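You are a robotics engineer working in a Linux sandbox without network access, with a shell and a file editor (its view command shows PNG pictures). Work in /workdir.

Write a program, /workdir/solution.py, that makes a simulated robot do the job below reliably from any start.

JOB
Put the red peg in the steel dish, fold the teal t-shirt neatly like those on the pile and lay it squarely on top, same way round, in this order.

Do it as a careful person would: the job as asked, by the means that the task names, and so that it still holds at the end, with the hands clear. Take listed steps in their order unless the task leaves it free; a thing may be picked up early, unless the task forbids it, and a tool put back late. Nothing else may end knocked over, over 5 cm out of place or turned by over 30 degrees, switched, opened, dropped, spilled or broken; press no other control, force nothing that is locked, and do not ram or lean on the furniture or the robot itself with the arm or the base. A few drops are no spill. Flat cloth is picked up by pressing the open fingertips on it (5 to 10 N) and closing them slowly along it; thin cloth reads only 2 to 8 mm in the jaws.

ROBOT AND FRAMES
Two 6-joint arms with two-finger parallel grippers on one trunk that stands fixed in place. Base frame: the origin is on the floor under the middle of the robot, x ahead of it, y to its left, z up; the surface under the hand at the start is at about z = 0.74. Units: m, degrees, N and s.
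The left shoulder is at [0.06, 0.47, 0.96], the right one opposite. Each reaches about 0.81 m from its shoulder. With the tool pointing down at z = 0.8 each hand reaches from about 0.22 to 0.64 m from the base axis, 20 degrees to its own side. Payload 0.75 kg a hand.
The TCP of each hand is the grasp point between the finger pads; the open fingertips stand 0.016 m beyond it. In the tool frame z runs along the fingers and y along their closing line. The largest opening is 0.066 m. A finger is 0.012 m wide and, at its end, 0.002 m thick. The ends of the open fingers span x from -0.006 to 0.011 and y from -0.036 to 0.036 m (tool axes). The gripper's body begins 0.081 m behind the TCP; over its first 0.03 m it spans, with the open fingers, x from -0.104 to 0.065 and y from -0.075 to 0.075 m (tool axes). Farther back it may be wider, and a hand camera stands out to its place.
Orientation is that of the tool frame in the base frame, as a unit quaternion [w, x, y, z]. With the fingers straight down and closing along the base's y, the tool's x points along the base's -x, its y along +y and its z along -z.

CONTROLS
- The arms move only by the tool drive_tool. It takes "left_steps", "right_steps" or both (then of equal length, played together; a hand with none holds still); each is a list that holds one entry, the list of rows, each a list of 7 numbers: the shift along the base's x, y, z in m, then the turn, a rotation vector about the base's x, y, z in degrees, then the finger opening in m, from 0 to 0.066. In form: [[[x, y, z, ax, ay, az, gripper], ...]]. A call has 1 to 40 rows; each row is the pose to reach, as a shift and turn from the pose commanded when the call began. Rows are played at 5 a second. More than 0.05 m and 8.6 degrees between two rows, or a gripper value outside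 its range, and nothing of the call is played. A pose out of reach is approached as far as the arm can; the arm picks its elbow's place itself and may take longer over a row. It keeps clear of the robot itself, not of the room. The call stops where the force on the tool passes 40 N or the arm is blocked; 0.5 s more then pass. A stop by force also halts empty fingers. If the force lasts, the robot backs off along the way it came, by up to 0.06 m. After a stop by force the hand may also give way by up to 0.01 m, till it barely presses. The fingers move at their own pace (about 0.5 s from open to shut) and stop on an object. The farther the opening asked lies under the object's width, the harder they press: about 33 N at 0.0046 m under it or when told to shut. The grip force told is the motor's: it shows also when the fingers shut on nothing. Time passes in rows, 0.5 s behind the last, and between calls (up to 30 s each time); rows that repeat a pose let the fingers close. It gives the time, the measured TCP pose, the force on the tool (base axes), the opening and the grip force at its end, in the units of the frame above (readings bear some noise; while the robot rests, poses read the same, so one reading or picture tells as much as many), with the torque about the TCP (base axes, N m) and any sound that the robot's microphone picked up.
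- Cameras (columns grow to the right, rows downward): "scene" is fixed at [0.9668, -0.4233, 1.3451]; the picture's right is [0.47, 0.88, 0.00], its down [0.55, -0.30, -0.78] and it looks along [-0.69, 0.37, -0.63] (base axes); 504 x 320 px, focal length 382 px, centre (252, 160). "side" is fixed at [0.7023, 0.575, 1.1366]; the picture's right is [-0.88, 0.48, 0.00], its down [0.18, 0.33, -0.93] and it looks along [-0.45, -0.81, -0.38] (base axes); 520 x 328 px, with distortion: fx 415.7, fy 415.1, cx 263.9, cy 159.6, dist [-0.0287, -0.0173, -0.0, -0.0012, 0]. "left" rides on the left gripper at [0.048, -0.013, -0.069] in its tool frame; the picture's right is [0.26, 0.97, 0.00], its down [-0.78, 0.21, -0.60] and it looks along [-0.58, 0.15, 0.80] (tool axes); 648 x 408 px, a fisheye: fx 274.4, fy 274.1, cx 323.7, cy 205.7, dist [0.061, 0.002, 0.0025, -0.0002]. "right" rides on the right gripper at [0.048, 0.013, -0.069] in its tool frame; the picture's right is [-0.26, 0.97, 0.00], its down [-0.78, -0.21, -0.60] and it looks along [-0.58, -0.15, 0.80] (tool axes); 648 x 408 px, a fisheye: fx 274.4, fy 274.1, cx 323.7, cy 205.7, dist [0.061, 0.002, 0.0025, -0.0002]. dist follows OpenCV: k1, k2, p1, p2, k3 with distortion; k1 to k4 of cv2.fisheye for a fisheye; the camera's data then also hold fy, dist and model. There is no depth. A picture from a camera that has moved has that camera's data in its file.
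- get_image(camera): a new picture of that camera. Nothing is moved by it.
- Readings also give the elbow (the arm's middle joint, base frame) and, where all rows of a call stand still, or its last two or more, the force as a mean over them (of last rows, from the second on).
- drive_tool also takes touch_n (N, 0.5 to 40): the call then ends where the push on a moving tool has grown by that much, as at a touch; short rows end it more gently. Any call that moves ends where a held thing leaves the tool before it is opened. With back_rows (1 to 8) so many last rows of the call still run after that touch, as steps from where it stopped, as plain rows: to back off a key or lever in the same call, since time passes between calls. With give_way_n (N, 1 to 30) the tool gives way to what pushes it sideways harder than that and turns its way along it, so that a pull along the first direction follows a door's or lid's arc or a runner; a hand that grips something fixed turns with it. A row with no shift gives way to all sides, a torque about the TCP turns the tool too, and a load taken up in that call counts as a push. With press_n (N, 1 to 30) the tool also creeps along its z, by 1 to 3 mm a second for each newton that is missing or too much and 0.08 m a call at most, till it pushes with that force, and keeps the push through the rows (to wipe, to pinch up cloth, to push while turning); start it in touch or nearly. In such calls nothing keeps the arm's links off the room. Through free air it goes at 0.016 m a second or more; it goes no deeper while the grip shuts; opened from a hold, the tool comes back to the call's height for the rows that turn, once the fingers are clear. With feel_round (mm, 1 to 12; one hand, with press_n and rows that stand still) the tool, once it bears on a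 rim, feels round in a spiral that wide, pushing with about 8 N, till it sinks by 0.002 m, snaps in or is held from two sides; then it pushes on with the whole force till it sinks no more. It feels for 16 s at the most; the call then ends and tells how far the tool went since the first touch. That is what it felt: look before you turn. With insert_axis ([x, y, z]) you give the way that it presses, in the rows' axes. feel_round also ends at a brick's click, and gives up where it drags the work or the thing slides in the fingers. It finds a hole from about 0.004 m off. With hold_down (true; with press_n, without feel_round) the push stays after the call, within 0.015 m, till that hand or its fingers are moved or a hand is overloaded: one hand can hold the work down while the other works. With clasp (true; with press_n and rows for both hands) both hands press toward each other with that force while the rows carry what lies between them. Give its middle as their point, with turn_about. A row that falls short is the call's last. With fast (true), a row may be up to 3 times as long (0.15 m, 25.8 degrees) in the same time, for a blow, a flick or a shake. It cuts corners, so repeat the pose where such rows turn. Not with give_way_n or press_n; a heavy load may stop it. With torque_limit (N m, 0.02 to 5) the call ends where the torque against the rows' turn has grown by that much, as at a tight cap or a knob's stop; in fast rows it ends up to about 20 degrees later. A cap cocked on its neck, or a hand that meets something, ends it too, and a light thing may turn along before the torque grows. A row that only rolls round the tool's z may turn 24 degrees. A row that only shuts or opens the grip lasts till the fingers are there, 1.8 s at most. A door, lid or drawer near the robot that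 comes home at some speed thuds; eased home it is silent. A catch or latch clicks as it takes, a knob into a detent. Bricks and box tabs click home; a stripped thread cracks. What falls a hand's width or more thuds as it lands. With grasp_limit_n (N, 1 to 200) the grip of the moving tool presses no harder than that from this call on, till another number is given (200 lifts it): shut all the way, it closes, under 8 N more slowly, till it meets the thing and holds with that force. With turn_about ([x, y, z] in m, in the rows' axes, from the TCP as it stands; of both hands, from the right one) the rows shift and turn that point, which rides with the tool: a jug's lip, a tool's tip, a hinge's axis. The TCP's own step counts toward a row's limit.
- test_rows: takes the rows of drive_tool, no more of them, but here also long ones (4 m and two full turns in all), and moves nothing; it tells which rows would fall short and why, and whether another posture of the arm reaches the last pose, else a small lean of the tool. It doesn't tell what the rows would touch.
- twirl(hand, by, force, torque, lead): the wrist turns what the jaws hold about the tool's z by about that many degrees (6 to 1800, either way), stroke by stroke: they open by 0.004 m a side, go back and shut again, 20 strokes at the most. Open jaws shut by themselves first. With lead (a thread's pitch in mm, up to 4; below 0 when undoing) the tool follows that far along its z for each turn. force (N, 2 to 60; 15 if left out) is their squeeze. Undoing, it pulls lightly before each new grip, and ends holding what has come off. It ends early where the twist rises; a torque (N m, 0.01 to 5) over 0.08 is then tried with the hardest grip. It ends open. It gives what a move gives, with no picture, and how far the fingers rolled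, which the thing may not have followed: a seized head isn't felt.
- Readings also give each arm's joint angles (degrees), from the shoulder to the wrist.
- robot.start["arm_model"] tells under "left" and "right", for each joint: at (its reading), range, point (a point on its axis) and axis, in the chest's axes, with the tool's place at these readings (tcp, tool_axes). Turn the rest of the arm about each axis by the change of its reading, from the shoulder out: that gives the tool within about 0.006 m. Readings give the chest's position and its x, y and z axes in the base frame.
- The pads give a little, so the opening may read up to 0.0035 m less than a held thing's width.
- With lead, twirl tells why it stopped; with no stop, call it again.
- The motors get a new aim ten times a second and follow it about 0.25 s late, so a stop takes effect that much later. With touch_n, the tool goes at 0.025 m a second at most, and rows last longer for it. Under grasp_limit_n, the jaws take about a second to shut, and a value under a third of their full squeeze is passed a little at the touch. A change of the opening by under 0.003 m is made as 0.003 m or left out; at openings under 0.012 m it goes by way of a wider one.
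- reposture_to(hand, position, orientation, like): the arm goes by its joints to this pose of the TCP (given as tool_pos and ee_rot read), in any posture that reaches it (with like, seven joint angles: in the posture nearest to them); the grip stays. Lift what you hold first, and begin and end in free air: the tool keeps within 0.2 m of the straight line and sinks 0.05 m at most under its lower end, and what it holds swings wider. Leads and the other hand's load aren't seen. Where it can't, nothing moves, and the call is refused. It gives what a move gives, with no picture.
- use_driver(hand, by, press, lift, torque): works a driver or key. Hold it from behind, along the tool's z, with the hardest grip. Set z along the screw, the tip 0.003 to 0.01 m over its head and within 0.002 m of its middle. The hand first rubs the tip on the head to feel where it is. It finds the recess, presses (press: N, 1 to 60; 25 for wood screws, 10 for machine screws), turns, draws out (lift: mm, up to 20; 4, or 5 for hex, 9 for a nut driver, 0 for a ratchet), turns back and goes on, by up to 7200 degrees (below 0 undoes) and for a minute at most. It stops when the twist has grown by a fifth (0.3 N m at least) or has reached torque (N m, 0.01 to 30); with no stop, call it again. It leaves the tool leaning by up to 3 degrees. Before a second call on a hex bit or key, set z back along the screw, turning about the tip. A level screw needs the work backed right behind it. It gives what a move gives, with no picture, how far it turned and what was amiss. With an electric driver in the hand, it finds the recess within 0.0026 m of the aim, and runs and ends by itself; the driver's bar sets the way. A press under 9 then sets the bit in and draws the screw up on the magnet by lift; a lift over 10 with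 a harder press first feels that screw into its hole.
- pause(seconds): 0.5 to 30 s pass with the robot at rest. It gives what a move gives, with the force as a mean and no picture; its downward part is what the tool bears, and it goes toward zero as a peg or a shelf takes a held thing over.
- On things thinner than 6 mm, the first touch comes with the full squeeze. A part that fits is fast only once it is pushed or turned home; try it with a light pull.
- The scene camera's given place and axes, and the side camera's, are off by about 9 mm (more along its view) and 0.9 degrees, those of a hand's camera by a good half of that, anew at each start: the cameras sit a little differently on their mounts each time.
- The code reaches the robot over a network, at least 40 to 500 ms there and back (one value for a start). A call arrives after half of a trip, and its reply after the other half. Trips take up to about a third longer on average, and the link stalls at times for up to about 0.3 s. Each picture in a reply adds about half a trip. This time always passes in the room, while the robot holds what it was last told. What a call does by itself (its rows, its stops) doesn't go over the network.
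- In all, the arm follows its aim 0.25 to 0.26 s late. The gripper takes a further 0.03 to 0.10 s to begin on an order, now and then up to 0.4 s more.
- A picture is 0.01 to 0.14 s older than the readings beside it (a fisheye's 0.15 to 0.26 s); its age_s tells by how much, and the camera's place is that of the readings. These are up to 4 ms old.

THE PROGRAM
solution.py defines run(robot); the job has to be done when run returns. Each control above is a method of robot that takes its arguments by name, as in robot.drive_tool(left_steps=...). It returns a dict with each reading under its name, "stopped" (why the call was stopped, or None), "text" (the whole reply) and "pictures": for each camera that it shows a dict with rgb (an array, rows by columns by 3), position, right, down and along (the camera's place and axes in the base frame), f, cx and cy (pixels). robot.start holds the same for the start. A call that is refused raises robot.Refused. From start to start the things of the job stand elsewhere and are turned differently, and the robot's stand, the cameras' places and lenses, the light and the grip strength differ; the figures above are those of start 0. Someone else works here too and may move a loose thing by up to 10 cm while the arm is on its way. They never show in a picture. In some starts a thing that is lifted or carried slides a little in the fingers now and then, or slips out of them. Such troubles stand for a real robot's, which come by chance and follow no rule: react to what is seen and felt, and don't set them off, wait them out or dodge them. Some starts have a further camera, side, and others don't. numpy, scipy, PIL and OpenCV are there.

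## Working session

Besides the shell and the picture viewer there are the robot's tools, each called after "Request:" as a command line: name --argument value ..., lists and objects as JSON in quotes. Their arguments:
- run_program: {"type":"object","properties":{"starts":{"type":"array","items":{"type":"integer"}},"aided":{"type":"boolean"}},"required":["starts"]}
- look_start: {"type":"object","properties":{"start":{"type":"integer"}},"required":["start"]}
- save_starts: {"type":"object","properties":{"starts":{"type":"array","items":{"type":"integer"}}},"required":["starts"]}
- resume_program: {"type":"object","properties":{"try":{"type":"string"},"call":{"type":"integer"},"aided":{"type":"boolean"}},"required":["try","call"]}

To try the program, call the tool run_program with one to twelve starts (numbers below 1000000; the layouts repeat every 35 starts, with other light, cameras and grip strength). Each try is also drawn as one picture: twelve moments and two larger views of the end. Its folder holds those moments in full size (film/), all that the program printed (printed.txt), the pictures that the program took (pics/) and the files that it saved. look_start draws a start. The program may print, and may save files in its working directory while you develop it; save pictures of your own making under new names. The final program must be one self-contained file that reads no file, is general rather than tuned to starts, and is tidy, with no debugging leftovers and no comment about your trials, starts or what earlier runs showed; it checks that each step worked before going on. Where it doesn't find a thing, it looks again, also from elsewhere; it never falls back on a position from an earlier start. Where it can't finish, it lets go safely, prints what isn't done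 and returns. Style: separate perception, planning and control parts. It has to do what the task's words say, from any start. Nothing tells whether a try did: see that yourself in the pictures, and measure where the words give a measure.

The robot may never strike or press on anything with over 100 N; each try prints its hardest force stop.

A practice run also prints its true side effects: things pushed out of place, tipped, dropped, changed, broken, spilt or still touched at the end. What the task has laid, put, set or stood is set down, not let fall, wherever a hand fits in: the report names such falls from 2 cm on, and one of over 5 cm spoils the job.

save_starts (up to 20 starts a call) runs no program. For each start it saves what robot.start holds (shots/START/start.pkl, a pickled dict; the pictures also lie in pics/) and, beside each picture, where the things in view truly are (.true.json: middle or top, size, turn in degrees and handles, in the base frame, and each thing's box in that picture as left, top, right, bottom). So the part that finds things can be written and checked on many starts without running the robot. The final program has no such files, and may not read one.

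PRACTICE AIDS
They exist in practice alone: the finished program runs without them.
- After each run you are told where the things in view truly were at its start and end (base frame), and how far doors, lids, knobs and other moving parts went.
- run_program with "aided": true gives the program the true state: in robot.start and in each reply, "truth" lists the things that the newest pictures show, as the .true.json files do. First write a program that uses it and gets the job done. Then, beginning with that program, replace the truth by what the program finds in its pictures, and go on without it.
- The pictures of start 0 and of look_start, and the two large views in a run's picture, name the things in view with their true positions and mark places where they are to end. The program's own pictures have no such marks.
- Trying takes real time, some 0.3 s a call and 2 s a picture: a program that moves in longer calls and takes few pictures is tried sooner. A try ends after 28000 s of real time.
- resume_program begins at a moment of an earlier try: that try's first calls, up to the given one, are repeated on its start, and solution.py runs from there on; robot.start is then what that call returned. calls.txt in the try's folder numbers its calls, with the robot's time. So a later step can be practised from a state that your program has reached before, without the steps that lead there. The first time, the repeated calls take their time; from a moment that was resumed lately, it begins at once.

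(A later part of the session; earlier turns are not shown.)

Request:
run_program --starts '[41,51,64,65,60,62,36,43,47,54,57,67]' --aided false

```text
start 41: the program ran to its end; ended at 320 s after 183 calls; force stops 5, the hardest at 58 N; side effects: none; picture: runs/026_start41/film.png
truly, at the start (base frame, m): red peg middle [0.282, -0.172, 0.748], turned -126.0 degrees; tee dish top [0.56, -0.35, 0.744], turned -90.0 degrees; teal t-shirt middle [0.493, 0.182, 0.742], its own corners (two of the hem, then the upper outer ends) [[0.288, -0.016, 0.742], [0.24, 0.314, 0.742], [0.571, 0.448, 0.743], [0.643, -0.052, 0.743]], the middle of its top edge [0.694, 0.211, 0.742], 100% lying open; folded orange t-shirt middle [0.343, -0.39, 0.792], turned -87.0 degrees; folded yellow t-shirt middle [0.356, -0.388, 0.771], turned -86.0 degrees; folded red t-shirt middle [0.349, -0.385, 0.75], turned -88.0 degrees; steel dish middle [0.56, -0.35, 0.754], turned -90.0 degrees; red peg box middle [0.43, -0.605, 0.755], turned -3.0 degrees; yellow laundry soap middle [0.295, -0.605, 0.755], turned 3.0 degrees
truly, at the end (base frame, m): red peg middle [0.551, -0.344, 0.752], turned 90.0 degrees; tee dish top [0.557, -0.351, 0.744], turned -90.0 degrees; teal t-shirt middle [0.357, -0.369, 0.814], its own corners (two of the hem, then the upper outer ends) [[0.433, -0.321, 0.807], [0.451, -0.448, 0.809], [0.421, -0.323, 0.816], [0.401, -0.409, 0.807]], the middle of its top edge [0.48, -0.347, 0.804], 30% lying open; steel dish middle [0.557, -0.351, 0.754], turned -90.0 degrees; folded orange t-shirt middle [0.368, -0.368, 0.792], turned -85.0 degrees; folded yellow t-shirt middle [0.381, -0.363, 0.771], turned -84.0 degrees; folded red t-shirt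 middle [0.373, -0.345, 0.75], turned -83.0 degrees; silver key cap middle [0.295, 0.485, 0.75], turned 180.0 degrees; green key cap middle [0.37, 0.485, 0.75], turned 180.0 degrees; red peg box middle [0.43, -0.605, 0.755], turned -3.0 degrees; silver key cap middle [0.295, 0.54, 0.75], turned 180.0 degrees; silver key cap middle [0.37, 0.54, 0.75], turned 180.0 degrees; black display block middle [0.465, 0.54, 0.746], turned -90.0 degrees; purple whitener bottle middle [0.53, -0.71, 0.775], turned -90.0 degrees; red key cap middle [0.295, 0.595, 0.75], turned 180.0 degrees; silver key cap middle [0.37, 0.595, 0.75], turned 180.0 degrees
truly, parts that move: brown carton left wall turns from 90 (shut) to 0 (open) degrees: 2 at the start, 2 to 2 on the way, 2 at the end; brown carton left bottom flap turns from 90 (shut) to 0 (open) degrees: 0 at the start, 0 to 0 on the way, 0 at the end
Done.

start 51: the program ran to its end; ended at 319 s after 185 calls; force stops 0; side effects: none; picture: runs/026_start51/film.png
truly, at the start (base frame, m): red peg middle [0.396, -0.099, 0.748], turned -174.0 degrees; tee dish top [0.56, -0.35, 0.744], turned -90.0 degrees; teal t-shirt middle [0.474, 0.128, 0.742], its own corners (two of the hem, then the upper outer ends) [[0.261, -0.061, 0.742], [0.227, 0.27, 0.742], [0.563, 0.391, 0.743], [0.614, -0.111, 0.743]], the middle of its top edge [0.676, 0.149, 0.742], 100% lying open; folded orange t-shirt middle [0.356, -0.434, 0.792], turned -91.0 degrees; folded yellow t-shirt middle [0.367, -0.436, 0.771], turned -90.0 degrees; folded red t-shirt middle [0.36, -0.432, 0.75], turned -92.0 degrees; steel dish middle [0.56, -0.35, 0.754], turned -90.0 degrees; green key cap middle [0.37, 0.485, 0.75], turned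 180.0 degrees; silver key cap middle [0.295, 0.485, 0.75], turned 180.0 degrees
truly, at the end (base frame, m): red peg middle [0.555, -0.341, 0.752], turned 91.0 degrees; tee dish top [0.56, -0.35, 0.744], turned -90.0 degrees; teal t-shirt middle [0.364, -0.424, 0.817], its own corners (two of the hem, then the upper outer ends) [[0.456, -0.389, 0.813], [0.458, -0.461, 0.807], [0.409, -0.358, 0.822], [0.417, -0.488, 0.814]], the middle of its top edge [0.473, -0.392, 0.804], 25% lying open; steel dish middle [0.56, -0.35, 0.754], turned -90.0 degrees; folded orange t-shirt middle [0.378, -0.426, 0.792], turned -88.0 degrees; folded yellow t-shirt middle [0.391, -0.424, 0.771], turned -88.0 degrees; folded red t-shirt middle [0.384, -0.404, 0.75], turned -85.0 degrees; green key cap middle [0.37, 0.485, 0.75], turned 180.0 degrees; silver key cap middle [0.295, 0.485, 0.75], turned 180.0 degrees; red peg box middle [0.43, -0.605, 0.755], turned -3.0 degrees; silver key cap middle [0.37, 0.54, 0.75], turned 180.0 degrees; silver key cap middle [0.295, 0.54, 0.75], turned 180.0 degrees; black display block middle [0.465, 0.54, 0.746], turned -90.0 degrees; purple whitener bottle middle [0.53, -0.71, 0.775], turned -90.0 degrees; yellow laundry soap middle [0.295, -0.605, 0.755], turned 3.0 degrees; green starch box middle [0.42, -0.7, 0.756], turned 1.0 degrees
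truly, parts that move: brown carton left wall turns from 90 (shut) to 0 (open) degrees: 2 at the start, 2 to 2 on the way, 2 at the end; brown carton left bottom flap turns from 90 (shut) to 0 (open) degrees: 0 at the start, 0 to 0 on the way, 0 at the end; brown carton left top flap turns from 90 (shut) to 0 (open) degrees: 0 at the start, 0 to 0 on the way, 0 at the end
Done.

start 64: the program ran to its end; ended at 304 s after 187 calls; force stops 0; side effects: none; picture: runs/026_start64/film.png
truly, at the start (base frame, m): red peg middle [0.345, -0.155, 0.748], turned 178.0 degrees; tee dish top [0.56, -0.35, 0.744], turned -90.0 degrees; teal t-shirt middle [0.486, 0.114, 0.742], its own corners (two of the hem, then the upper outer ends) [[0.292, -0.095, 0.742], [0.226, 0.232, 0.742], [0.549, 0.384, 0.743], [0.648, -0.111, 0.743]], the middle of its top edge [0.685, 0.154, 0.742], 100% lying open; folded orange t-shirt middle [0.352, -0.445, 0.792], turned -90.0 degrees; folded yellow t-shirt middle [0.365, -0.446, 0.771], turned -89.0 degrees; folded red t-shirt middle [0.356, -0.442, 0.75], turned -91.0 degrees; steel dish middle [0.56, -0.35, 0.754], turned -90.0 degrees
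truly, at the end (base frame, m): red peg middle [0.549, -0.346, 0.752], turned 90.0 degrees; tee dish top [0.56, -0.35, 0.744], turned -90.0 degrees; teal t-shirt middle [0.374, -0.433, 0.813], its own corners (two of the hem, then the upper outer ends) [[0.46, -0.398, 0.807], [0.461, -0.531, 0.806], [0.426, -0.38, 0.817], [0.449, -0.464, 0.807]], the middle of its top edge [0.495, -0.411, 0.803], 31% lying open; steel dish middle [0.56, -0.35, 0.754], turned -90.0 degrees; folded orange t-shirt middle [0.381, -0.435, 0.792], turned -88.0 degrees; folded yellow t-shirt middle [0.394, -0.434, 0.771], turned -88.0 degrees; folded red t-shirt middle [0.385, -0.396, 0.75], turned -84.0 degrees; silver key cap middle [0.295, 0.485, 0.75], turned 180.0 degrees; green key cap middle [0.37, 0.485, 0.75], turned 180.0 degrees; red peg box middle [0.43, -0.605, 0.755], turned -3.0 degrees; silver key cap middle [0.295, 0.54, 0.75], turned 180.0 degrees; silver key cap middle [0.37, 0.54, 0.75], turned 180.0 degrees; black display block middle [0.465, 0.54, 0.746], turned -90.0 degrees; purple whitener bottle middle [0.53, -0.71, 0.775], turned -90.0 degrees; yellow laundry soap middle [0.295, -0.605, 0.755], turned 3.0 degrees; red key cap middle [0.295, 0.595, 0.75], turned 180.0 degrees
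truly, parts that move: brown carton left wall turns from 90 (shut) to 0 (open) degrees: 2 at the start, 2 to 2 on the way, 2 at the end; brown carton left bottom flap turns from 90 (shut) to 0 (open) degrees: 0 at the start, 0 to 0 on the way, 0 at the end; brown carton left top flap turns from 90 (shut) to 0 (open) degrees: 0 at the start, 0 to 0 on the way, 0 at the end
Done.

start 65: the program ran to its end; ended at 314 s after 181 calls; force stops 2, the hardest at 48 N; side effects: none; picture: runs/026_start65/film.png
truly, at the start (base frame, m): red peg middle [0.389, -0.111, 0.748], turned -7.0 degrees; tee dish top [0.56, -0.3, 0.744], turned -90.0 degrees; teal t-shirt middle [0.453, 0.127, 0.742], its own corners (two of the hem, then the upper outer ends) [[0.246, -0.069, 0.742], [0.202, 0.261, 0.742], [0.534, 0.392, 0.743], [0.6, -0.108, 0.743]], the middle of its top edge [0.654, 0.153, 0.742], 100% lying open; folded orange t-shirt middle [0.349, -0.401, 0.792], turned -85.0 degrees; folded yellow t-shirt middle [0.362, -0.397, 0.771], turned -84.0 degrees; folded red t-shirt middle [0.356, -0.394, 0.75], turned -86.0 degrees; steel dish middle [0.56, -0.3, 0.754], turned -90.0 degrees; green key cap middle [0.37, 0.535, 0.75], turned 180.0 degrees; yellow laundry soap middle [0.295, -0.555, 0.755], turned 3.0 degrees; red peg box middle [0.43, -0.555, 0.755], turned -3.0 degrees
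truly, at the end (base frame, m): red peg middle [0.553, -0.299, 0.752], turned -92.0 degrees; tee dish top [0.56, -0.3, 0.744], turned -90.0 degrees; teal t-shirt middle [0.356, -0.385, 0.815], its own corners (two of the hem, then the upper outer ends) [[0.446, -0.332, 0.807], [0.466, -0.449, 0.805], [0.391, -0.333, 0.819], [0.406, -0.429, 0.811]], the middle of its top edge [0.466, -0.348, 0.804], 29% lying open; steel dish middle [0.56, -0.3, 0.754], turned -90.0 degrees; folded orange t-shirt middle [0.364, -0.391, 0.792], turned -83.0 degrees; folded yellow t-shirt middle [0.377, -0.385, 0.771], turned -82.0 degrees; folded red t-shirt middle [0.368, -0.384, 0.75], turned -85.0 degrees; red peg box middle [0.43, -0.555, 0.755], turned -3.0 degrees; green key cap middle [0.37, 0.535, 0.75], turned 180.0 degrees; silver key cap middle [0.295, 0.535, 0.75], turned 180.0 degrees; purple whitener bottle middle [0.53, -0.66, 0.775], turned -90.0 degrees; silver key cap middle [0.37, 0.59, 0.75], turned 180.0 degrees; silver key cap middle [0.295, 0.59, 0.75], turned 180.0 degrees; yellow laundry soap middle [0.294, -0.56, 0.755], turned 0.0 degrees; green starch box middle [0.42, -0.65, 0.756], turned 1.0 degrees; black display block middle [0.465, 0.59, 0.746], turned -90.0 degrees
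truly, parts that move: brown carton left wall turns from 90 (shut) to 0 (open) degrees: 2 at the start, 2 to 2 on the way, 2 at the end; brown carton left top flap turns from 90 (shut) to 0 (open) degrees: 0 at the start, 0 to 0 on the way, 0 at the end; brown carton left bottom flap turns from 90 (shut) to 0 (open) degrees: 0 at the start, 0 to 0 on the way, 0 at the end
Done.

start 60: the program ran to its end; ended at 295 s after 186 calls; force stops 1, the hardest at 40 N; side effects: none; picture: runs/026_start60/film.png
truly, at the start (base frame, m): red peg middle [0.349, -0.073, 0.748], turned 162.0 degrees; tee dish top [0.56, -0.3, 0.744], turned -90.0 degrees; teal t-shirt middle [0.471, 0.161, 0.742], its own corners (two of the hem, then the upper outer ends) [[0.265, -0.036, 0.742], [0.219, 0.293, 0.742], [0.55, 0.427, 0.743], [0.62, -0.073, 0.743]], the middle of its top edge [0.672, 0.189, 0.742], 100% lying open; folded orange t-shirt middle [0.353, -0.376, 0.792], turned -96.0 degrees; folded yellow t-shirt middle [0.363, -0.383, 0.771], turned -95.0 degrees; folded red t-shirt middle [0.358, -0.379, 0.75], turned -98.0 degrees; steel dish middle [0.56, -0.3, 0.754], turned -90.0 degrees
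truly, at the end (base frame, m): red peg middle [0.553, -0.297, 0.752], turned 89.0 degrees; tee dish top [0.56, -0.3, 0.744], turned -90.0 degrees; teal t-shirt middle [0.374, -0.36, 0.812], its own corners (two of the hem, then the upper outer ends) [[0.453, -0.282, 0.806], [0.463, -0.427, 0.807], [0.421, -0.316, 0.813], [0.441, -0.413, 0.813]], the middle of its top edge [0.493, -0.374, 0.791], 30% lying open; steel dish middle [0.56, -0.3, 0.754], turned -90.0 degrees; folded orange t-shirt middle [0.372, -0.372, 0.792], turned -92.0 degrees; folded yellow t-shirt middle [0.382, -0.372, 0.771], turned -92.0 degrees; folded red t-shirt middle [0.378, -0.348, 0.75], turned -90.0 degrees; red peg box middle [0.43, -0.555, 0.755], turned -3.0 degrees; green key cap middle [0.37, 0.535, 0.75], turned 180.0 degrees; silver key cap middle [0.295, 0.535, 0.75], turned 180.0 degrees; purple whitener bottle middle [0.53, -0.66, 0.775], turned -90.0 degrees; silver key cap middle [0.37, 0.59, 0.75], turned 180.0 degrees; yellow laundry soap middle [0.295, -0.555, 0.755], turned 3.0 degrees; green starch box middle [0.42, -0.65, 0.756], turned 1.0 degrees; black display block middle [0.465, 0.59, 0.746], turned -90.0 degrees
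truly, parts that move: brown carton left wall turns from 90 (shut) to 0 (open) degrees: 2 at the start, 2 to 2 on the way, 2 at the end; brown carton left bottom flap turns from 90 (shut) to 0 (open) degrees: 0 at the start, 0 to 0 on the way, 0 at the end; brown carton left top flap turns from 90 (shut) to 0 (open) degrees: 0 at the start, 0 to 0 on the way, 0 at the end
Done.

start 62: the program ran to its end; ended at 377 s after 227 calls; force stops 5, the hardest at 62 N; side effects: tee pile was pushed out of place; picture: runs/026_start62/film.png
truly, at the start (base frame, m): red peg middle [0.257, -0.21, 0.748], turned -60.0 degrees; tee dish top [0.56, -0.35, 0.744], turned -90.0 degrees; teal t-shirt middle [0.491, 0.108, 0.742], its own corners (two of the hem, then the upper outer ends) [[0.275, -0.078, 0.742], [0.246, 0.254, 0.742], [0.584, 0.37, 0.743], [0.627, -0.133, 0.743]], the middle of its top edge [0.693, 0.126, 0.742], 100% lying open; folded orange t-shirt middle [0.341, -0.435, 0.792], turned -88.0 degrees; folded yellow t-shirt middle [0.354, -0.435, 0.771], turned -87.0 degrees; folded red t-shirt middle [0.347, -0.431, 0.75], turned -90.0 degrees; steel dish middle [0.56, -0.35, 0.754], turned -90.0 degrees; red peg box middle [0.43, -0.605, 0.755], turned -3.0 degrees; yellow laundry soap middle [0.295, -0.605, 0.755], turned 3.0 degrees
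truly, at the end (base frame, m): red peg middle [0.549, -0.358, 0.752], turned -102.0 degrees; tee dish top [0.559, -0.352, 0.744], turned -90.0 degrees; teal t-shirt middle [0.363, -0.379, 0.817], its own corners (two of the hem, then the upper outer ends) [[0.435, -0.288, 0.811], [0.468, -0.434, 0.809], [0.4, -0.312, 0.831], [0.404, -0.44, 0.823]], the middle of its top edge [0.476, -0.353, 0.804], 27% lying open; folded orange t-shirt middle [0.373, -0.381, 0.792], turned -82.0 degrees; folded yellow t-shirt middle [0.386, -0.374, 0.771], turned -82.0 degrees; folded red t-shirt middle [0.374, -0.353, 0.75], turned -79.0 degrees; steel dish middle [0.559, -0.352, 0.754], turned -90.0 degrees; green key cap middle [0.37, 0.485, 0.75], turned 180.0 degrees; silver key cap middle [0.295, 0.485, 0.75], turned 180.0 degrees; yellow laundry soap middle [0.295, -0.605, 0.755], turned 3.0 degrees; red peg box middle [0.43, -0.605, 0.755], turned -3.0 degrees; silver key cap middle [0.37, 0.54, 0.75], turned 180.0 degrees; silver key cap middle [0.295, 0.54, 0.75], turned 180.0 degrees; black display block middle [0.465, 0.54, 0.746], turned -90.0 degrees; silver key cap middle [0.37, 0.595, 0.75], turned 180.0 degrees; red key cap middle [0.295, 0.595, 0.75], turned 180.0 degrees
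truly, parts that move: brown carton left wall turns from 90 (shut) to 0 (open) degrees: 2 at the start, 2 to 2 on the way, 2 at the end; brown carton left bottom flap turns from 90 (shut) to 0 (open) degrees: 0 at the start, 0 to 0 on the way, 0 at the end; brown carton left top flap turns from 90 (shut) to 0 (open) degrees: 0 at the start, 0 to 0 on the way, 0 at the end
Stopped: an arm does not get through.
Not done: put the pile back in its place.

start 36: the program ran to its end; ended at 311 s after 185 calls; force stops 0; side effects: tee pile was pushed out of place; picture: runs/026_start36/film.png
truly, at the start (base frame, m): red peg middle [0.264, -0.159, 0.748], turned -177.0 degrees; tee dish top [0.56, -0.35, 0.744], turned -90.0 degrees; teal t-shirt middle [0.465, 0.13, 0.742], its own corners (two of the hem, then the upper outer ends) [[0.257, -0.065, 0.742], [0.214, 0.265, 0.742], [0.547, 0.395, 0.743], [0.611, -0.106, 0.743]], the middle of its top edge [0.666, 0.156, 0.742], 100% lying open; folded orange t-shirt middle [0.358, -0.343, 0.792], turned -92.0 degrees; folded yellow t-shirt middle [0.369, -0.346, 0.771], turned -91.0 degrees; folded red t-shirt middle [0.362, -0.342, 0.75], turned -93.0 degrees; steel dish middle [0.56, -0.35, 0.754], turned -90.0 degrees
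truly, at the end (base frame, m): red peg middle [0.556, -0.344, 0.752], turned 88.0 degrees; tee dish top [0.56, -0.35, 0.744], turned -90.0 degrees; teal t-shirt middle [0.357, -0.334, 0.816], its own corners (two of the hem, then the upper outer ends) [[0.454, -0.299, 0.808], [0.446, -0.395, 0.81], [0.421, -0.294, 0.822], [0.393, -0.385, 0.811]], the middle of its top edge [0.473, -0.34, 0.802], 27% lying open; steel dish middle [0.56, -0.35, 0.754], turned -90.0 degrees; folded orange t-shirt middle [0.36, -0.332, 0.792], turned -94.0 degrees; folded yellow t-shirt middle [0.37, -0.337, 0.77], turned -94.0 degrees; folded red t-shirt middle [0.366, -0.285, 0.75], turned -92.0 degrees; green key cap middle [0.37, 0.485, 0.75], turned 180.0 degrees; silver key cap middle [0.295, 0.485, 0.75], turned 180.0 degrees; red peg box middle [0.43, -0.605, 0.755], turned -3.0 degrees; silver key cap middle [0.37, 0.54, 0.75], turned 180.0 degrees; silver key cap middle [0.295, 0.54, 0.75], turned 180.0 degrees; black display block middle [0.465, 0.54, 0.746], turned -90.0 degrees; purple whitener bottle middle [0.53, -0.71, 0.775], turned -90.0 degrees; silver key cap middle [0.37, 0.595, 0.75], turned 180.0 degrees; red key cap middle [0.295, 0.595, 0.75], turned 180.0 degrees
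Done.

start 43: the program ran to its end; ended at 306 s after 179 calls; force stops 1, the hardest at 40 N; side effects: none; picture: runs/026_start43/film.png
truly, at the start (base frame, m): red peg middle [0.49, -0.211, 0.748], turned -106.0 degrees; tee dish top [0.56, -0.35, 0.744], turned -90.0 degrees; teal t-shirt middle [0.498, 0.147, 0.742], its own corners (two of the hem, then the upper outer ends) [[0.321, -0.077, 0.742], [0.23, 0.243, 0.742], [0.539, 0.421, 0.743], [0.677, -0.065, 0.743]], the middle of its top edge [0.693, 0.202, 0.742], 100% lying open; folded orange t-shirt middle [0.344, -0.417, 0.792], turned -94.0 degrees; folded yellow t-shirt middle [0.354, -0.422, 0.771], turned -93.0 degrees; steel dish middle [0.56, -0.35, 0.754], turned -90.0 degrees; folded red t-shirt middle [0.348, -0.418, 0.75], turned -95.0 degrees; red peg box middle [0.43, -0.605, 0.755], turned -3.0 degrees; yellow laundry soap middle [0.295, -0.605, 0.755], turned 3.0 degrees; green starch box middle [0.42, -0.7, 0.756], turned 1.0 degrees; purple whitener bottle middle [0.53, -0.71, 0.775], turned -90.0 degrees
truly, at the end (base frame, m): red peg middle [0.551, -0.352, 0.752], turned 92.0 degrees; tee dish top [0.556, -0.351, 0.744], turned -90.0 degrees; teal t-shirt middle [0.367, -0.409, 0.814], its own corners (two of the hem, then the upper outer ends) [[0.464, -0.31, 0.802], [0.467, -0.48, 0.814], [0.411, -0.363, 0.812], [0.429, -0.459, 0.812]], the middle of its top edge [0.479, -0.412, 0.804], 30% lying open; steel dish middle [0.556, -0.351, 0.754], turned -90.0 degrees; folded orange t-shirt middle [0.372, -0.411, 0.792], turned -88.0 degrees; folded yellow t-shirt middle [0.385, -0.408, 0.771], turned -87.0 degrees; folded red t-shirt middle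 [0.378, -0.387, 0.75], turned -87.0 degrees; silver key cap middle [0.295, 0.485, 0.75], turned 180.0 degrees; green key cap middle [0.37, 0.485, 0.75], turned 180.0 degrees; red peg box middle [0.43, -0.605, 0.755], turned -3.0 degrees; silver key cap middle [0.295, 0.54, 0.75], turned 180.0 degrees; silver key cap middle [0.37, 0.54, 0.75], turned 180.0 degrees; black display block middle [0.465, 0.54, 0.746], turned -90.0 degrees; purple whitener bottle middle [0.53, -0.71, 0.775], turned -90.0 degrees; yellow laundry soap middle [0.295, -0.605, 0.755], turned 3.0 degrees; red key cap middle [0.295, 0.595, 0.75], turned 180.0 degrees
truly, parts that move: brown carton left wall turns from 90 (shut) to 0 (open) degrees: 2 at the start, 2 to 2 on the way, 2 at the end; brown carton left bottom flap turns from 90 (shut) to 0 (open) degrees: 0 at the start, 0 to 0 on the way, 0 at the end
Done.

start 47: the program ran to its end; ended at 316 s after 197 calls; force stops 1, the hardest at 40 N; side effects: none; picture: runs/026_start47/film.png
truly, at the start (base frame, m): red peg middle [0.313, -0.161, 0.748], turned -4.0 degrees; tee dish top [0.56, -0.35, 0.744], turned -90.0 degrees; teal t-shirt middle [0.482, 0.127, 0.742], its own corners (two of the hem, then the upper outer ends) [[0.252, -0.042, 0.742], [0.249, 0.291, 0.742], [0.595, 0.38, 0.743], [0.599, -0.125, 0.743]], the middle of its top edge [0.685, 0.129, 0.742], 100% lying open; folded orange t-shirt middle [0.34, -0.397, 0.792], turned -90.0 degrees; folded yellow t-shirt middle [0.353, -0.398, 0.771], turned -89.0 degrees; folded red t-shirt middle [0.345, -0.395, 0.75], turned -91.0 degrees; steel dish middle [0.56, -0.35, 0.754], turned -90.0 degrees
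truly, at the end (base frame, m): red peg middle [0.554, -0.348, 0.752], turned -92.0 degrees; tee dish top [0.56, -0.35, 0.744], turned -90.0 degrees; teal t-shirt middle [0.349, -0.407, 0.813], its own corners (two of the hem, then the upper outer ends) [[0.439, -0.37, 0.808], [0.432, -0.521, 0.809], [0.417, -0.373, 0.816], [0.391, -0.457, 0.808]], the middle of its top edge [0.47, -0.39, 0.804], 31% lying open; steel dish middle [0.56, -0.35, 0.754], turned -90.0 degrees; folded orange t-shirt middle [0.358, -0.417, 0.792], turned -94.0 degrees; folded yellow t-shirt middle [0.369, -0.419, 0.771], turned -93.0 degrees; folded red t-shirt middle [0.364, -0.401, 0.75], turned -92.0 degrees; green key cap middle [0.37, 0.485, 0.75], turned 180.0 degrees; silver key cap middle [0.295, 0.485, 0.75], turned 180.0 degrees; red peg box middle [0.43, -0.605, 0.755], turned -3.0 degrees; purple whitener bottle middle [0.53, -0.71, 0.775], turned -90.0 degrees; yellow laundry soap middle [0.295, -0.605, 0.755], turned 3.0 degrees; green starch box middle [0.42, -0.7, 0.756], turned 1.0 degrees
truly, parts that move: brown carton left wall turns from 90 (shut) to 0 (open) degrees: 2 at the start, 2 to 2 on the way, 2 at the end; brown carton left bottom flap turns from 90 (shut) to 0 (open) degrees: 0 at the start, 0 to 0 on the way, 0 at the end
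Done.

start 54: the program ran to its end; ended at 378 s after 194 calls; force stops 2, the hardest at 40 N; side effects: none; picture: runs/026_start54/film.png
truly, at the start (base frame, m): red peg middle [0.309, -0.159, 0.748], turned -157.0 degrees; tee dish top [0.56, -0.35, 0.744], turned -90.0 degrees; teal t-shirt middle [0.483, 0.133, 0.742], its own corners (two of the hem, then the upper outer ends) [[0.297, -0.083, 0.742], [0.219, 0.241, 0.742], [0.536, 0.405, 0.743], [0.653, -0.085, 0.743]], the middle of its top edge [0.68, 0.181, 0.742], 100% lying open; folded orange t-shirt middle [0.341, -0.415, 0.792], turned -91.0 degrees; folded yellow t-shirt middle [0.353, -0.417, 0.771], turned -89.0 degrees; folded red t-shirt middle [0.345, -0.413, 0.75], turned -92.0 degrees; steel dish middle [0.56, -0.35, 0.754], turned -90.0 degrees
truly, at the end (base frame, m): red peg middle [0.552, -0.349, 0.752], turned 90.0 degrees; tee dish top [0.56, -0.35, 0.744], turned -90.0 degrees; teal t-shirt middle [0.352, -0.405, 0.816], its own corners (two of the hem, then the upper outer ends) [[0.449, -0.346, 0.808], [0.44, -0.437, 0.809], [0.403, -0.352, 0.822], [0.414, -0.43, 0.811]], the middle of its top edge [0.465, -0.419, 0.804], 26% lying open; steel dish middle [0.56, -0.35, 0.754], turned -90.0 degrees; folded orange t-shirt middle [0.371, -0.407, 0.792], turned -87.0 degrees; folded yellow t-shirt middle [0.384, -0.404, 0.771], turned -86.0 degrees; folded red t-shirt middle [0.374, -0.38, 0.75], turned -84.0 degrees; green key cap middle [0.37, 0.485, 0.75], turned 180.0 degrees; red peg box middle [0.43, -0.605, 0.755], turned -3.0 degrees; black display block middle [0.465, 0.54, 0.746], turned -90.0 degrees; purple whitener bottle middle [0.53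, -0.71, 0.775], turned -90.0 degrees; yellow laundry soap middle [0.295, -0.605, 0.755], turned 3.0 degrees; green starch box middle [0.42, -0.7, 0.756], turned 1.0 degrees
truly, parts that move: brown carton left wall turns from 90 (shut) to 0 (open) degrees: 2 at the start, 2 to 2 on the way, 2 at the end; brown carton left bottom flap turns from 90 (shut) to 0 (open) degrees: 0 at the start, 0 to 0 on the way, 0 at the end
Done.

start 57: the program ran to its end; ended at 319 s after 177 calls; force stops 0; side effects: none; picture: runs/026_start57/film.png
truly, at the start (base frame, m): red peg middle [0.383, -0.163, 0.748], turned -52.0 degrees; tee dish top [0.56, -0.3, 0.744], turned -90.0 degrees; teal t-shirt middle [0.497, 0.177, 0.742], its own corners (two of the hem, then the upper outer ends) [[0.284, -0.012, 0.742], [0.25, 0.32, 0.742], [0.586, 0.44, 0.743], [0.637, -0.062, 0.743]], the middle of its top edge [0.699, 0.198, 0.742], 100% lying open; folded orange t-shirt middle [0.347, -0.359, 0.792], turned -86.0 degrees; folded yellow t-shirt middle [0.36, -0.356, 0.771], turned -85.0 degrees; folded red t-shirt middle [0.354, -0.353, 0.75], turned -87.0 degrees; steel dish middle [0.56, -0.3, 0.754], turned -90.0 degrees
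truly, at the end (base frame, m): red peg middle [0.551, -0.294, 0.752], turned -92.0 degrees; tee dish top [0.559, -0.301, 0.744], turned -90.0 degrees; teal t-shirt middle [0.363, -0.351, 0.813], its own corners (two of the hem, then the upper outer ends) [[0.431, -0.246, 0.805], [0.459, -0.405, 0.807], [0.425, -0.306, 0.813], [0.426, -0.404, 0.82]], the middle of its top edge [0.482, -0.343, 0.793], 30% lying open; steel dish middle [0.559, -0.301, 0.754], turned -90.0 degrees; folded orange t-shirt middle [0.362, -0.354, 0.792], turned -83.0 degrees; folded yellow t-shirt middle [0.375, -0.347, 0.771], turned -83.0 degrees; folded red t-shirt middle [0.368, -0.331, 0.75], turned -83.0 degrees; red peg box middle [0.43, -0.555, 0.755], turned -3.0 degrees; green key cap middle [0.37, 0.535, 0.75], turned 180.0 degrees; silver key cap middle [0.295, 0.535, 0.75], turned 180.0 degrees; purple whitener bottle middle [0.53, -0.66, 0.775], turned -90.0 degrees; silver key cap middle [0.37, 0.59, 0.75], turned 180.0 degrees; silver key cap middle [0.295, 0.59, 0.75], turned 180.0 degrees; yellow laundry soap middle [0.295, -0.555, 0.755], turned 3.0 degrees; green starch box middle [0.42, -0.65, 0.756], turned 1.0 degrees
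truly, parts that move: brown carton left wall turns from 90 (shut) to 0 (open) degrees: 2 at the start, 2 to 2 on the way, 2 at the end; brown carton left bottom flap turns from 90 (shut) to 0 (open) degrees: 0 at the start, 0 to 0 on the way, 0 at the end; brown carton left top flap turns from 90 (shut) to 0 (open) degrees: 0 at the start, 0 to 0 on the way, 0 at the end
Done.

start 67: the program ran to its end; ended at 352 s after 185 calls; force stops 0; side effects: none; picture: runs/026_start67/film.png
truly, at the start (base frame, m): red peg middle [0.408, -0.106, 0.748], turned -176.0 degrees; tee dish top [0.56, -0.35, 0.744], turned -90.0 degrees; teal t-shirt middle [0.451, 0.127, 0.742], its own corners (two of the hem, then the upper outer ends) [[0.246, -0.071, 0.742], [0.198, 0.259, 0.742], [0.529, 0.393, 0.743], [0.601, -0.107, 0.743]], the middle of its top edge [0.652, 0.156, 0.742], 100% lying open; folded orange t-shirt middle [0.353, -0.396, 0.792], turned -88.0 degrees; folded yellow t-shirt middle [0.366, -0.395, 0.771], turned -87.0 degrees; folded red t-shirt middle [0.359, -0.392, 0.75], turned -89.0 degrees; steel dish middle [0.56, -0.35, 0.754], turned -90.0 degrees
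truly, at the end (base frame, m): red peg middle [0.553, -0.348, 0.752], turned 88.0 degrees; tee dish top [0.56, -0.35, 0.744], turned -90.0 degrees; teal t-shirt middle [0.361, -0.384, 0.816], its own corners (two of the hem, then the upper outer ends) [[0.466, -0.313, 0.808], [0.448, -0.416, 0.807], [0.398, -0.331, 0.819], [0.415, -0.443, 0.819]], the middle of its top edge [0.475, -0.379, 0.804], 26% lying open; steel dish middle [0.56, -0.35, 0.754], turned -90.0 degrees; folded orange t-shirt middle [0.37, -0.386, 0.792], turned -86.0 degrees; folded yellow t-shirt middle [0.383, -0.383, 0.771], turned -86.0 degrees; folded red t-shirt middle [0.376, -0.363, 0.75], turned -84.0 degrees; green key cap middle [0.37, 0.485, 0.75], turned 180.0 degrees; silver key cap middle [0.295, 0.485, 0.75], turned 180.0 degrees; red peg box middle [0.43, -0.605, 0.755], turned -3.0 degrees; silver key cap middle [0.37, 0.54, 0.75], turned 180.0 degrees; silver key cap middle [0.295, 0.54, 0.75], turned 180.0 degrees; black display block middle [0.465, 0.54, 0.746], turned -90.0 degrees; purple whitener bottle middle [0.53, -0.71, 0.775], turned -90.0 degrees; yellow laundry soap middle [0.295, -0.605, 0.755], turned 3.0 degrees; silver key cap middle [0.37, 0.595, 0.75], turned 180.0 degrees
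truly, parts that move: brown carton left wall turns from 90 (shut) to 0 (open) degrees: 2 at the start, 2 to 2 on the way, 2 at the end; brown carton left bottom flap turns from 90 (shut) to 0 (open) degrees: 0 at the start, 0 to 0 on the way, 0 at the end
Done.
```

```bash
cd /workdir; ls runs/026_start36 runs/026_start36/pics | head -70; tail -32 runs/026_start36/calls.txt | cut -c1-260
```

```text
runs/026_start36:
calls.txt
film
film.png
pics
printed.txt
solution.py

runs/026_start36/pics:
000_left.json
000_left.png
000_right.json
000_right.png
000_scene.json
000_scene.png
000_side.json
000_side.png
002_left.json
002_left.png
003_right.json
003_right.png
005_left.json
005_left.png
006_right.json
006_right.png
009_left.json
009_left.png
010_right.json
010_right.png
012_left.json
012_left.png
013_right.json
013_right.png
016_right.json
016_right.png
018_right.json
018_right.png
021_right.json
021_right.png
023_right.json
023_right.png
030_right.json
030_right.png
038_right.json
038_right.png
039_right.json
039_right.png
048_left.json
048_left.png
050_right.json
050_right.png
052_left.json
052_left.png
053_right.json
053_right.png
065_left.json
065_left.png
066_right.json
066_right.png
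075_left.json
075_left.png
076_right.json
076_right.png
085_left.json
085_left.png
086_right.json
086_right.png
089_left.json
089_left.png
090_right.json
154 254.5 s drive_tool
155 255.8 s drive_tool
156 259.1 s drive_tool
157 260.9 s drive_tool
158 261.1 s get_image
159 263.7 s drive_tool
160 266.4 s drive_tool
161 268.7 s drive_tool
162 268.8 s get_image
163 271.9 s drive_tool
164 272.1 s get_image
165 274.3 s drive_tool
166 278.6 s drive_tool
167 279.8 s drive_tool
168 281.8 s drive_tool
169 283.4 s drive_tool
170 284.3 s drive_tool
171 286.0 s drive_tool
172 289.0 s drive_tool
173 292.5 s drive_tool
174 293.7 s drive_tool
175 295.8 s drive_tool
176 297.4 s drive_tool
177 299.1 s drive_tool
178 300.0 s drive_tool
179 301.6 s drive_tool
180 303.1 s drive_tool
181 307.0 s drive_tool
182 307.1 s get_image
183 310.4 s drive_tool
184 310.5 s get_image
185 310.8 s get_image
```

View /workdir/runs/026_start36/film.png

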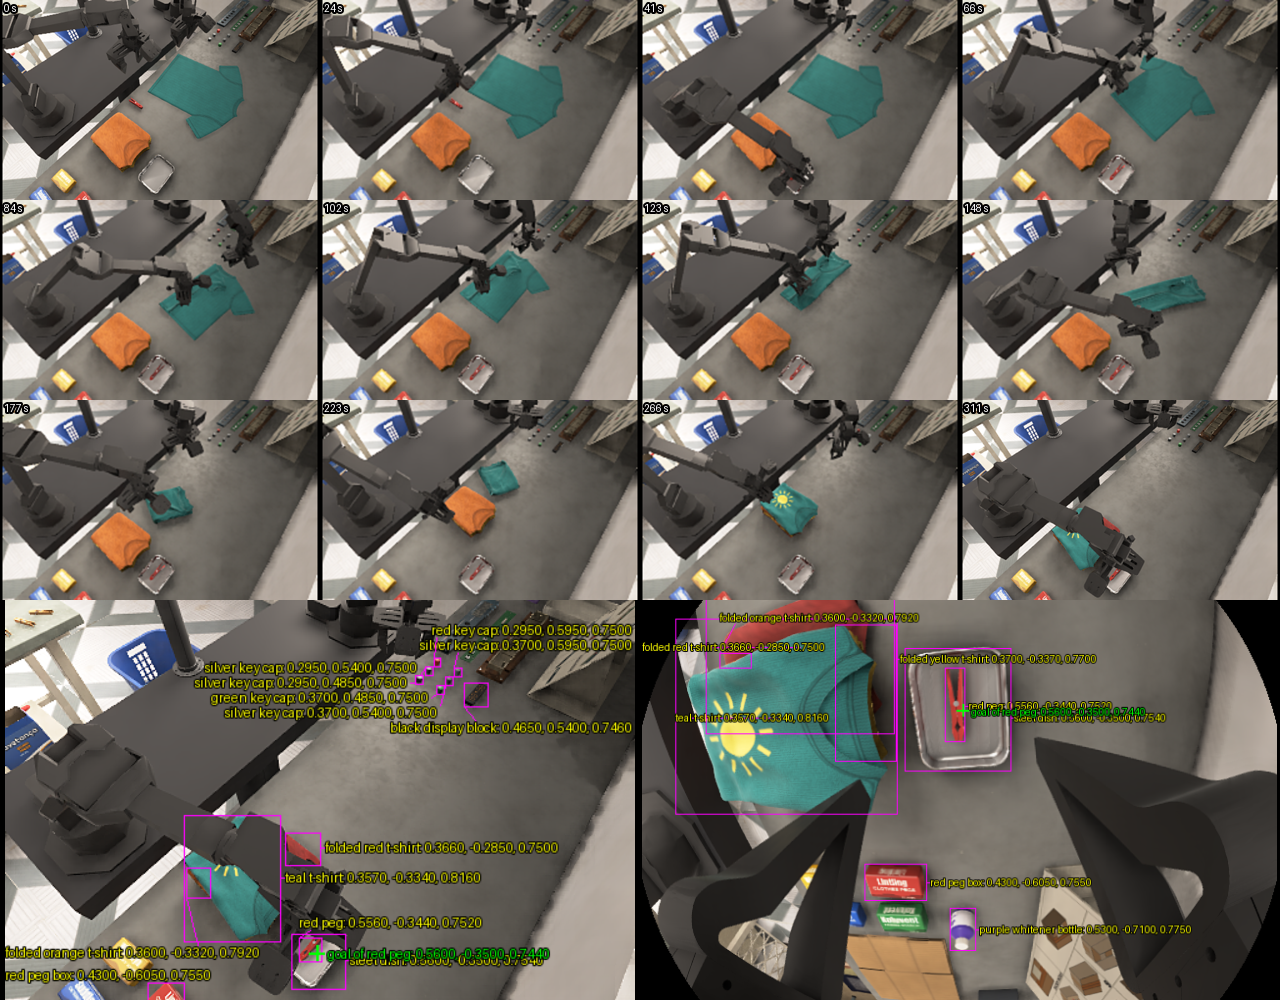

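```bash
cd /workdir; for k in 24 25 26 27 28 29 30 31 32 33 34 0; do echo -n "$k: "; grep FINAL runs/025_start$k/log.txt | tail -4 | python3 -c "
import sys,ast
T={}
for l in sys.stdin:
    t=ast.literal_eval(l.split('FINAL',1)[1].strip()); T[t['name'].split()[1]]=t
print({k:(v['centre'][:2],v.get('yaw')) for k,v in T.items() if k!='t-shirt'})"; done; sed -n '/== return/,/== end/p' runs/025_start27/log.txt | cut -c1-200; diff <(sed -n '/def push_pile/,/def fetch_pile/p' runs/025_start27/solution.py) <(sed -n '/def push_pile/,/def fetch_pile/p' src/40_job.py); sed -n '/^def push_path/,/^class EdgeGrip/p' runs/025_start27/solution.py
```

```text
24: {'orange': ([0.35, -0.42], -90.0), 'yellow': ([0.361, -0.42], -90.0), 'red': ([0.358, -0.42], -91.0)}
25: {'orange': ([0.344, -0.38], -99.0), 'yellow': ([0.354, -0.388], -98.0), 'red': ([0.35, -0.387], -99.0)}
26: {'orange': ([0.357, -0.411], -90.0), 'yellow': ([0.37, -0.411], -89.0), 'red': ([0.366, -0.411], -90.0)}
27: {'orange': ([0.345, -0.435], -90.0), 'yellow': ([0.357, -0.435], -90.0), 'red': ([0.354, -0.435], -90.0)}
28: {'orange': ([0.348, -0.4], -93.0), 'yellow': ([0.359, -0.403], -93.0), 'red': ([0.355, -0.404], -93.0)}
29: {'orange': ([0.355, -0.444], -90.0), 'yellow': ([0.367, -0.443], -90.0), 'red': ([0.364, -0.443], -90.0)}
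30: {'orange': ([0.358, -0.401], -85.0), 'yellow': ([0.371, -0.397], -85.0), 'red': ([0.367, -0.397], -86.0)}
31: {'orange': ([0.346, -0.401], -93.0), 'yellow': ([0.357, -0.404], -92.0), 'red': ([0.353, -0.404], -93.0)}
32: {'orange': ([0.353, -0.391], -90.0), 'yellow': ([0.365, -0.392], -90.0), 'red': ([0.36, -0.392], -91.0)}
33: {'orange': ([0.355, -0.427], -89.0), 'yellow': ([0.368, -0.426], -89.0), 'red': ([0.365, -0.426], -89.0)}
34: {'orange': ([0.308, -0.401], -95.0), 'yellow': ([0.319, -0.405], -95.0), 'red': ([0.315, -0.405], -95.0)}
0: {'orange': ([0.356, -0.429], -90.0), 'yellow': ([0.369, -0.428], -89.0), 'red': ([0.365, -0.428], -89.0)}
== return
t=254.3 right tip [ 0.34  -0.265  1.04 ] err [ 1. -3. -1.] dR [-0.9 -0.9  0.3] F [14.6  8.2  6.8] w 0.066
t=258.5 left tip [ 0.315 -0.056  0.872] err [ 1. -5.  9.] dR [ 1.1  2.1 -1. ] F [-3.9  8.4  3.7] w 0.0656
t=259.9 left tip [ 0.311 -0.046  0.766] err [-4.  6. -2.] dR [ 1.6  1.5 -0.5] F [1.3 1.5 5.1] w 0.0656
t=261.1 left tip [ 0.314 -0.051  0.746] err [-1.  1.  3.] dR [ 0.4  0.4 -0. ] F [-6.8 13.3 12.2] w 0.0653
t=262.7 left tip [ 0.319 -0.11   0.75 ] err [0. 0. 4.] dR [ 0.4  0.1 -0.7] F [-9.4 16.9  6.1] w 0.0656
t=263.7 left tip [ 0.317 -0.1    0.746] err [-1.  0. -0.] dR [ 0.6  0.2 -0.3] F [  8.2 -17.3  -7.6] w 0.0653
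t=265.2 left tip [ 0.323 -0.104  0.874] err [ 5. -4. -2.] dR [ 0.4  0.1 -0.2] F [ 0.2 -1.  -8.2] w 0.0656
t=268.2 left tip [0.331 0.253 0.988] err [-2.  2. -3.] dR [0.6 0.1 0. ] F [ 8.7 -7.9 -1.9] w 0.0656
t=271.6 right tip [ 0.317 -0.101  0.865] err [-1. -0.  2.] dR [-2.5 -0.5  0.4] F [-11.  -20.3  -2.1] w 0.066
t=273.0 right tip [ 0.313 -0.104  0.765] err [-5. -3. -2.] dR [-0.9 -0.   0.8] F [2.5 5.1 4.5] w 0.066
t=274.2 right tip [ 0.316 -0.105  0.743] err [-2. -4.  0.] dR [-1.1 -0.2 -0.3] F [-13.7 -20.8   9.3] w 0.0656
t=275.8 right tip [ 0.323 -0.173  0.743] err [ 0. -2. -0.] dR [-0.  -0.1 -0.2] F [ 8.9 16.7 -6.2] w 0.066
t=277.4 right tip [ 0.328 -0.248  0.744] err [-0. -1.  1.] dR [0.2 0.1 0.3] F [ 8.  13.2 -8.2] w 0.066
t=279.0 right tip [ 0.331 -0.323  0.744] err [-2.  1.  1.] dR [0.6 0.4 0.5] F [ 8.2 12.  -7.1] w 0.066
t=279.7 right tip [ 0.333 -0.338  0.744] err [-0.  1.  1.] dR [0.5 0.2 0.6] F [ 8.9  9.9 -7.7] w 0.066
t=280.5 right tip [ 0.334 -0.325  0.748] err [1. 5. 5.] dR [ 0.7 -0.4 -0.8] F [-8.  -9.1  3.6] w 0.066
t=282.1 right tip [ 0.333 -0.326  0.871] err [-0.  3. -2.] dR [ 0.   0.7 -0.1] F [-2.2 -2.7 -9.1] w 0.066
== end
7,15c7,16
<             if (rig.move({hand: raised(approach, 0.025)}, step=0.03) and rig.move({hand: approach}, step=0.012, trust=0.0)
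<                     and rig[hand].tip[2] < TABLE + 0.016):
<                 # Where the table has stopped the fingers early, the path is raised so that they do not scrape.
<                 path = [raised(pose, max(rig[hand].pose.tcp[2] - approach.tcp[2], 0)) for pose in path]
<                 for first in range(0, len(path), 5):
<                     rig.follow({hand: path[first:first + 5]}, trust=0.3)
<                 rig.move({hand: path[-1]._replace(tcp=path[-1].tcp + (approach.tcp - path[0].tcp) * [1, 1, 0])})
<                 self.pile = self.pile.at(goal)
<                 break
---
>             if not rig.move({hand: raised(approach, 0.035)}, step=0.03):
>                 continue
>             rig.move({hand: approach}, step=0.012, trust=0.0, touch_n=12)
>             short = rig[hand].pose.tcp[2] - approach.tcp[2]
>             # If the table stops the fingers early, the path is raised; past a low thing, they slant down into it.
>             path = [raised(pose, np.clip(short, 0, 0.006)) for pose in path] if short < 0.012 else path[1:]
>             rig.trace({hand: path}, 5, trust=0.3)
>             rig.move({hand: drawn_back(path[-1], 0.01)})
>             self.pile = self.pile.at(goal)
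>             break
def push_path(pile, goal, tilts, room):
    """Where the open fingers come down beside a pile, and their path that takes it sideways to a goal."""
    start = pile.shirt.middle
    side = np.sign(start.local(goal.origin)[1])
    contact = -side * (pile.shirt.width / 2 + 0.010)
    shares = np.linspace(0, 1, 2 + int(np.linalg.norm(goal.origin - start.origin) / 0.016))
    frames = [start.moved(*start.local(goal.origin) * share, wrap(goal.angle - start.angle) * share) for share in shares]
    # The fingertips stay close to the table, or they ride up the lowest shirt's rounded edge.
    path = [hand_pose(frame(0, contact), 0.0, frame.angle + 90 * side, np.interp(i, (0, 5), tilts))
            for i, frame in enumerate(frames)]
    return path[0]._replace(tcp=path[0].tcp - (0.010 + room) * side * np.r_[start.across, 0]), path


class EdgeGrip:
```

```bash
cd /workdir; tail -62 runs/026_start62/calls.txt | cut -c1-200 | awk '{printf "%s | ", $0} END{print ""}'; ls runs/026_start62/pics | tail -12
```

```text
166 268.3 s drive_tool | 167 270.6 s drive_tool | 168 270.7 s get_image | 169 270.9 s get_image | 170 273.7 s drive_tool | 171 276.7 s drive_tool | 172 276.9 s get_image | 173 280.6 s drive_tool | 174 281.8 s drive_tool | 175 284.3 s drive_tool | 176 286.0 s drive_tool | 177 287.9 s drive_tool | 178 289.5 s drive_tool | 179 291.0 s drive_tool | 180 291.9 s drive_tool | 181 293.6 s drive_tool | 182 295.1 s drive_tool | 183 298.9 s drive_tool | 184 299.1 s get_image | 185 302.0 s drive_tool | 186 302.1 s get_image | 187 302.3 s get_image | 188 306.9 s drive_tool | 189 308.8 s drive_tool | 190 308.9 s get_image | 191 309.1 s get_image | 192 310.9 s drive_tool | 193 311.8 s drive_tool | 194 312.9 s drive_tool | 195 316.1 s drive_tool | 196 320.0 s drive_tool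 | 197 324.1 s drive_tool | 198 325.6 s drive_tool | 199 326.9 s drive_tool | 200 330.1 s drive_tool | 201 332.0 s drive_tool | 202 332.1 s get_image | 203 334.8 s drive_tool | 204 337.9 s drive_tool | 205 340.1 s drive_tool | 206 340.3 s get_image | 207 343.4 s drive_tool | 208 343.6 s get_image | 209 345.9 s drive_tool | 210 350.2 s drive_tool | 211 351.4 s drive_tool | 212 352.8 s drive_tool | 213 354.2 s drive_tool | 214 355.1 s drive_tool | 215 356.9 s drive_tool | 216 359.9 s drive_tool | 217 363.4 s drive_tool | 218 364.7 s drive_tool | 219 365.9 s drive_tool | 220 367.6 s drive_tool | 221 369.3 s drive_tool | 222 370.4 s drive_tool | 223 371.6 s drive_tool | 224 372.7 s drive_tool | 225 373.9 s drive_tool | 226 375.1 s drive_tool | 227 376.6 s drive_tool | 
220_right.json
220_right.png
224_left.json
224_left.png
225_right.json
225_right.png
237_right.json
237_right.png
241_right.json
241_right.png
244_right.json
244_right.png
```

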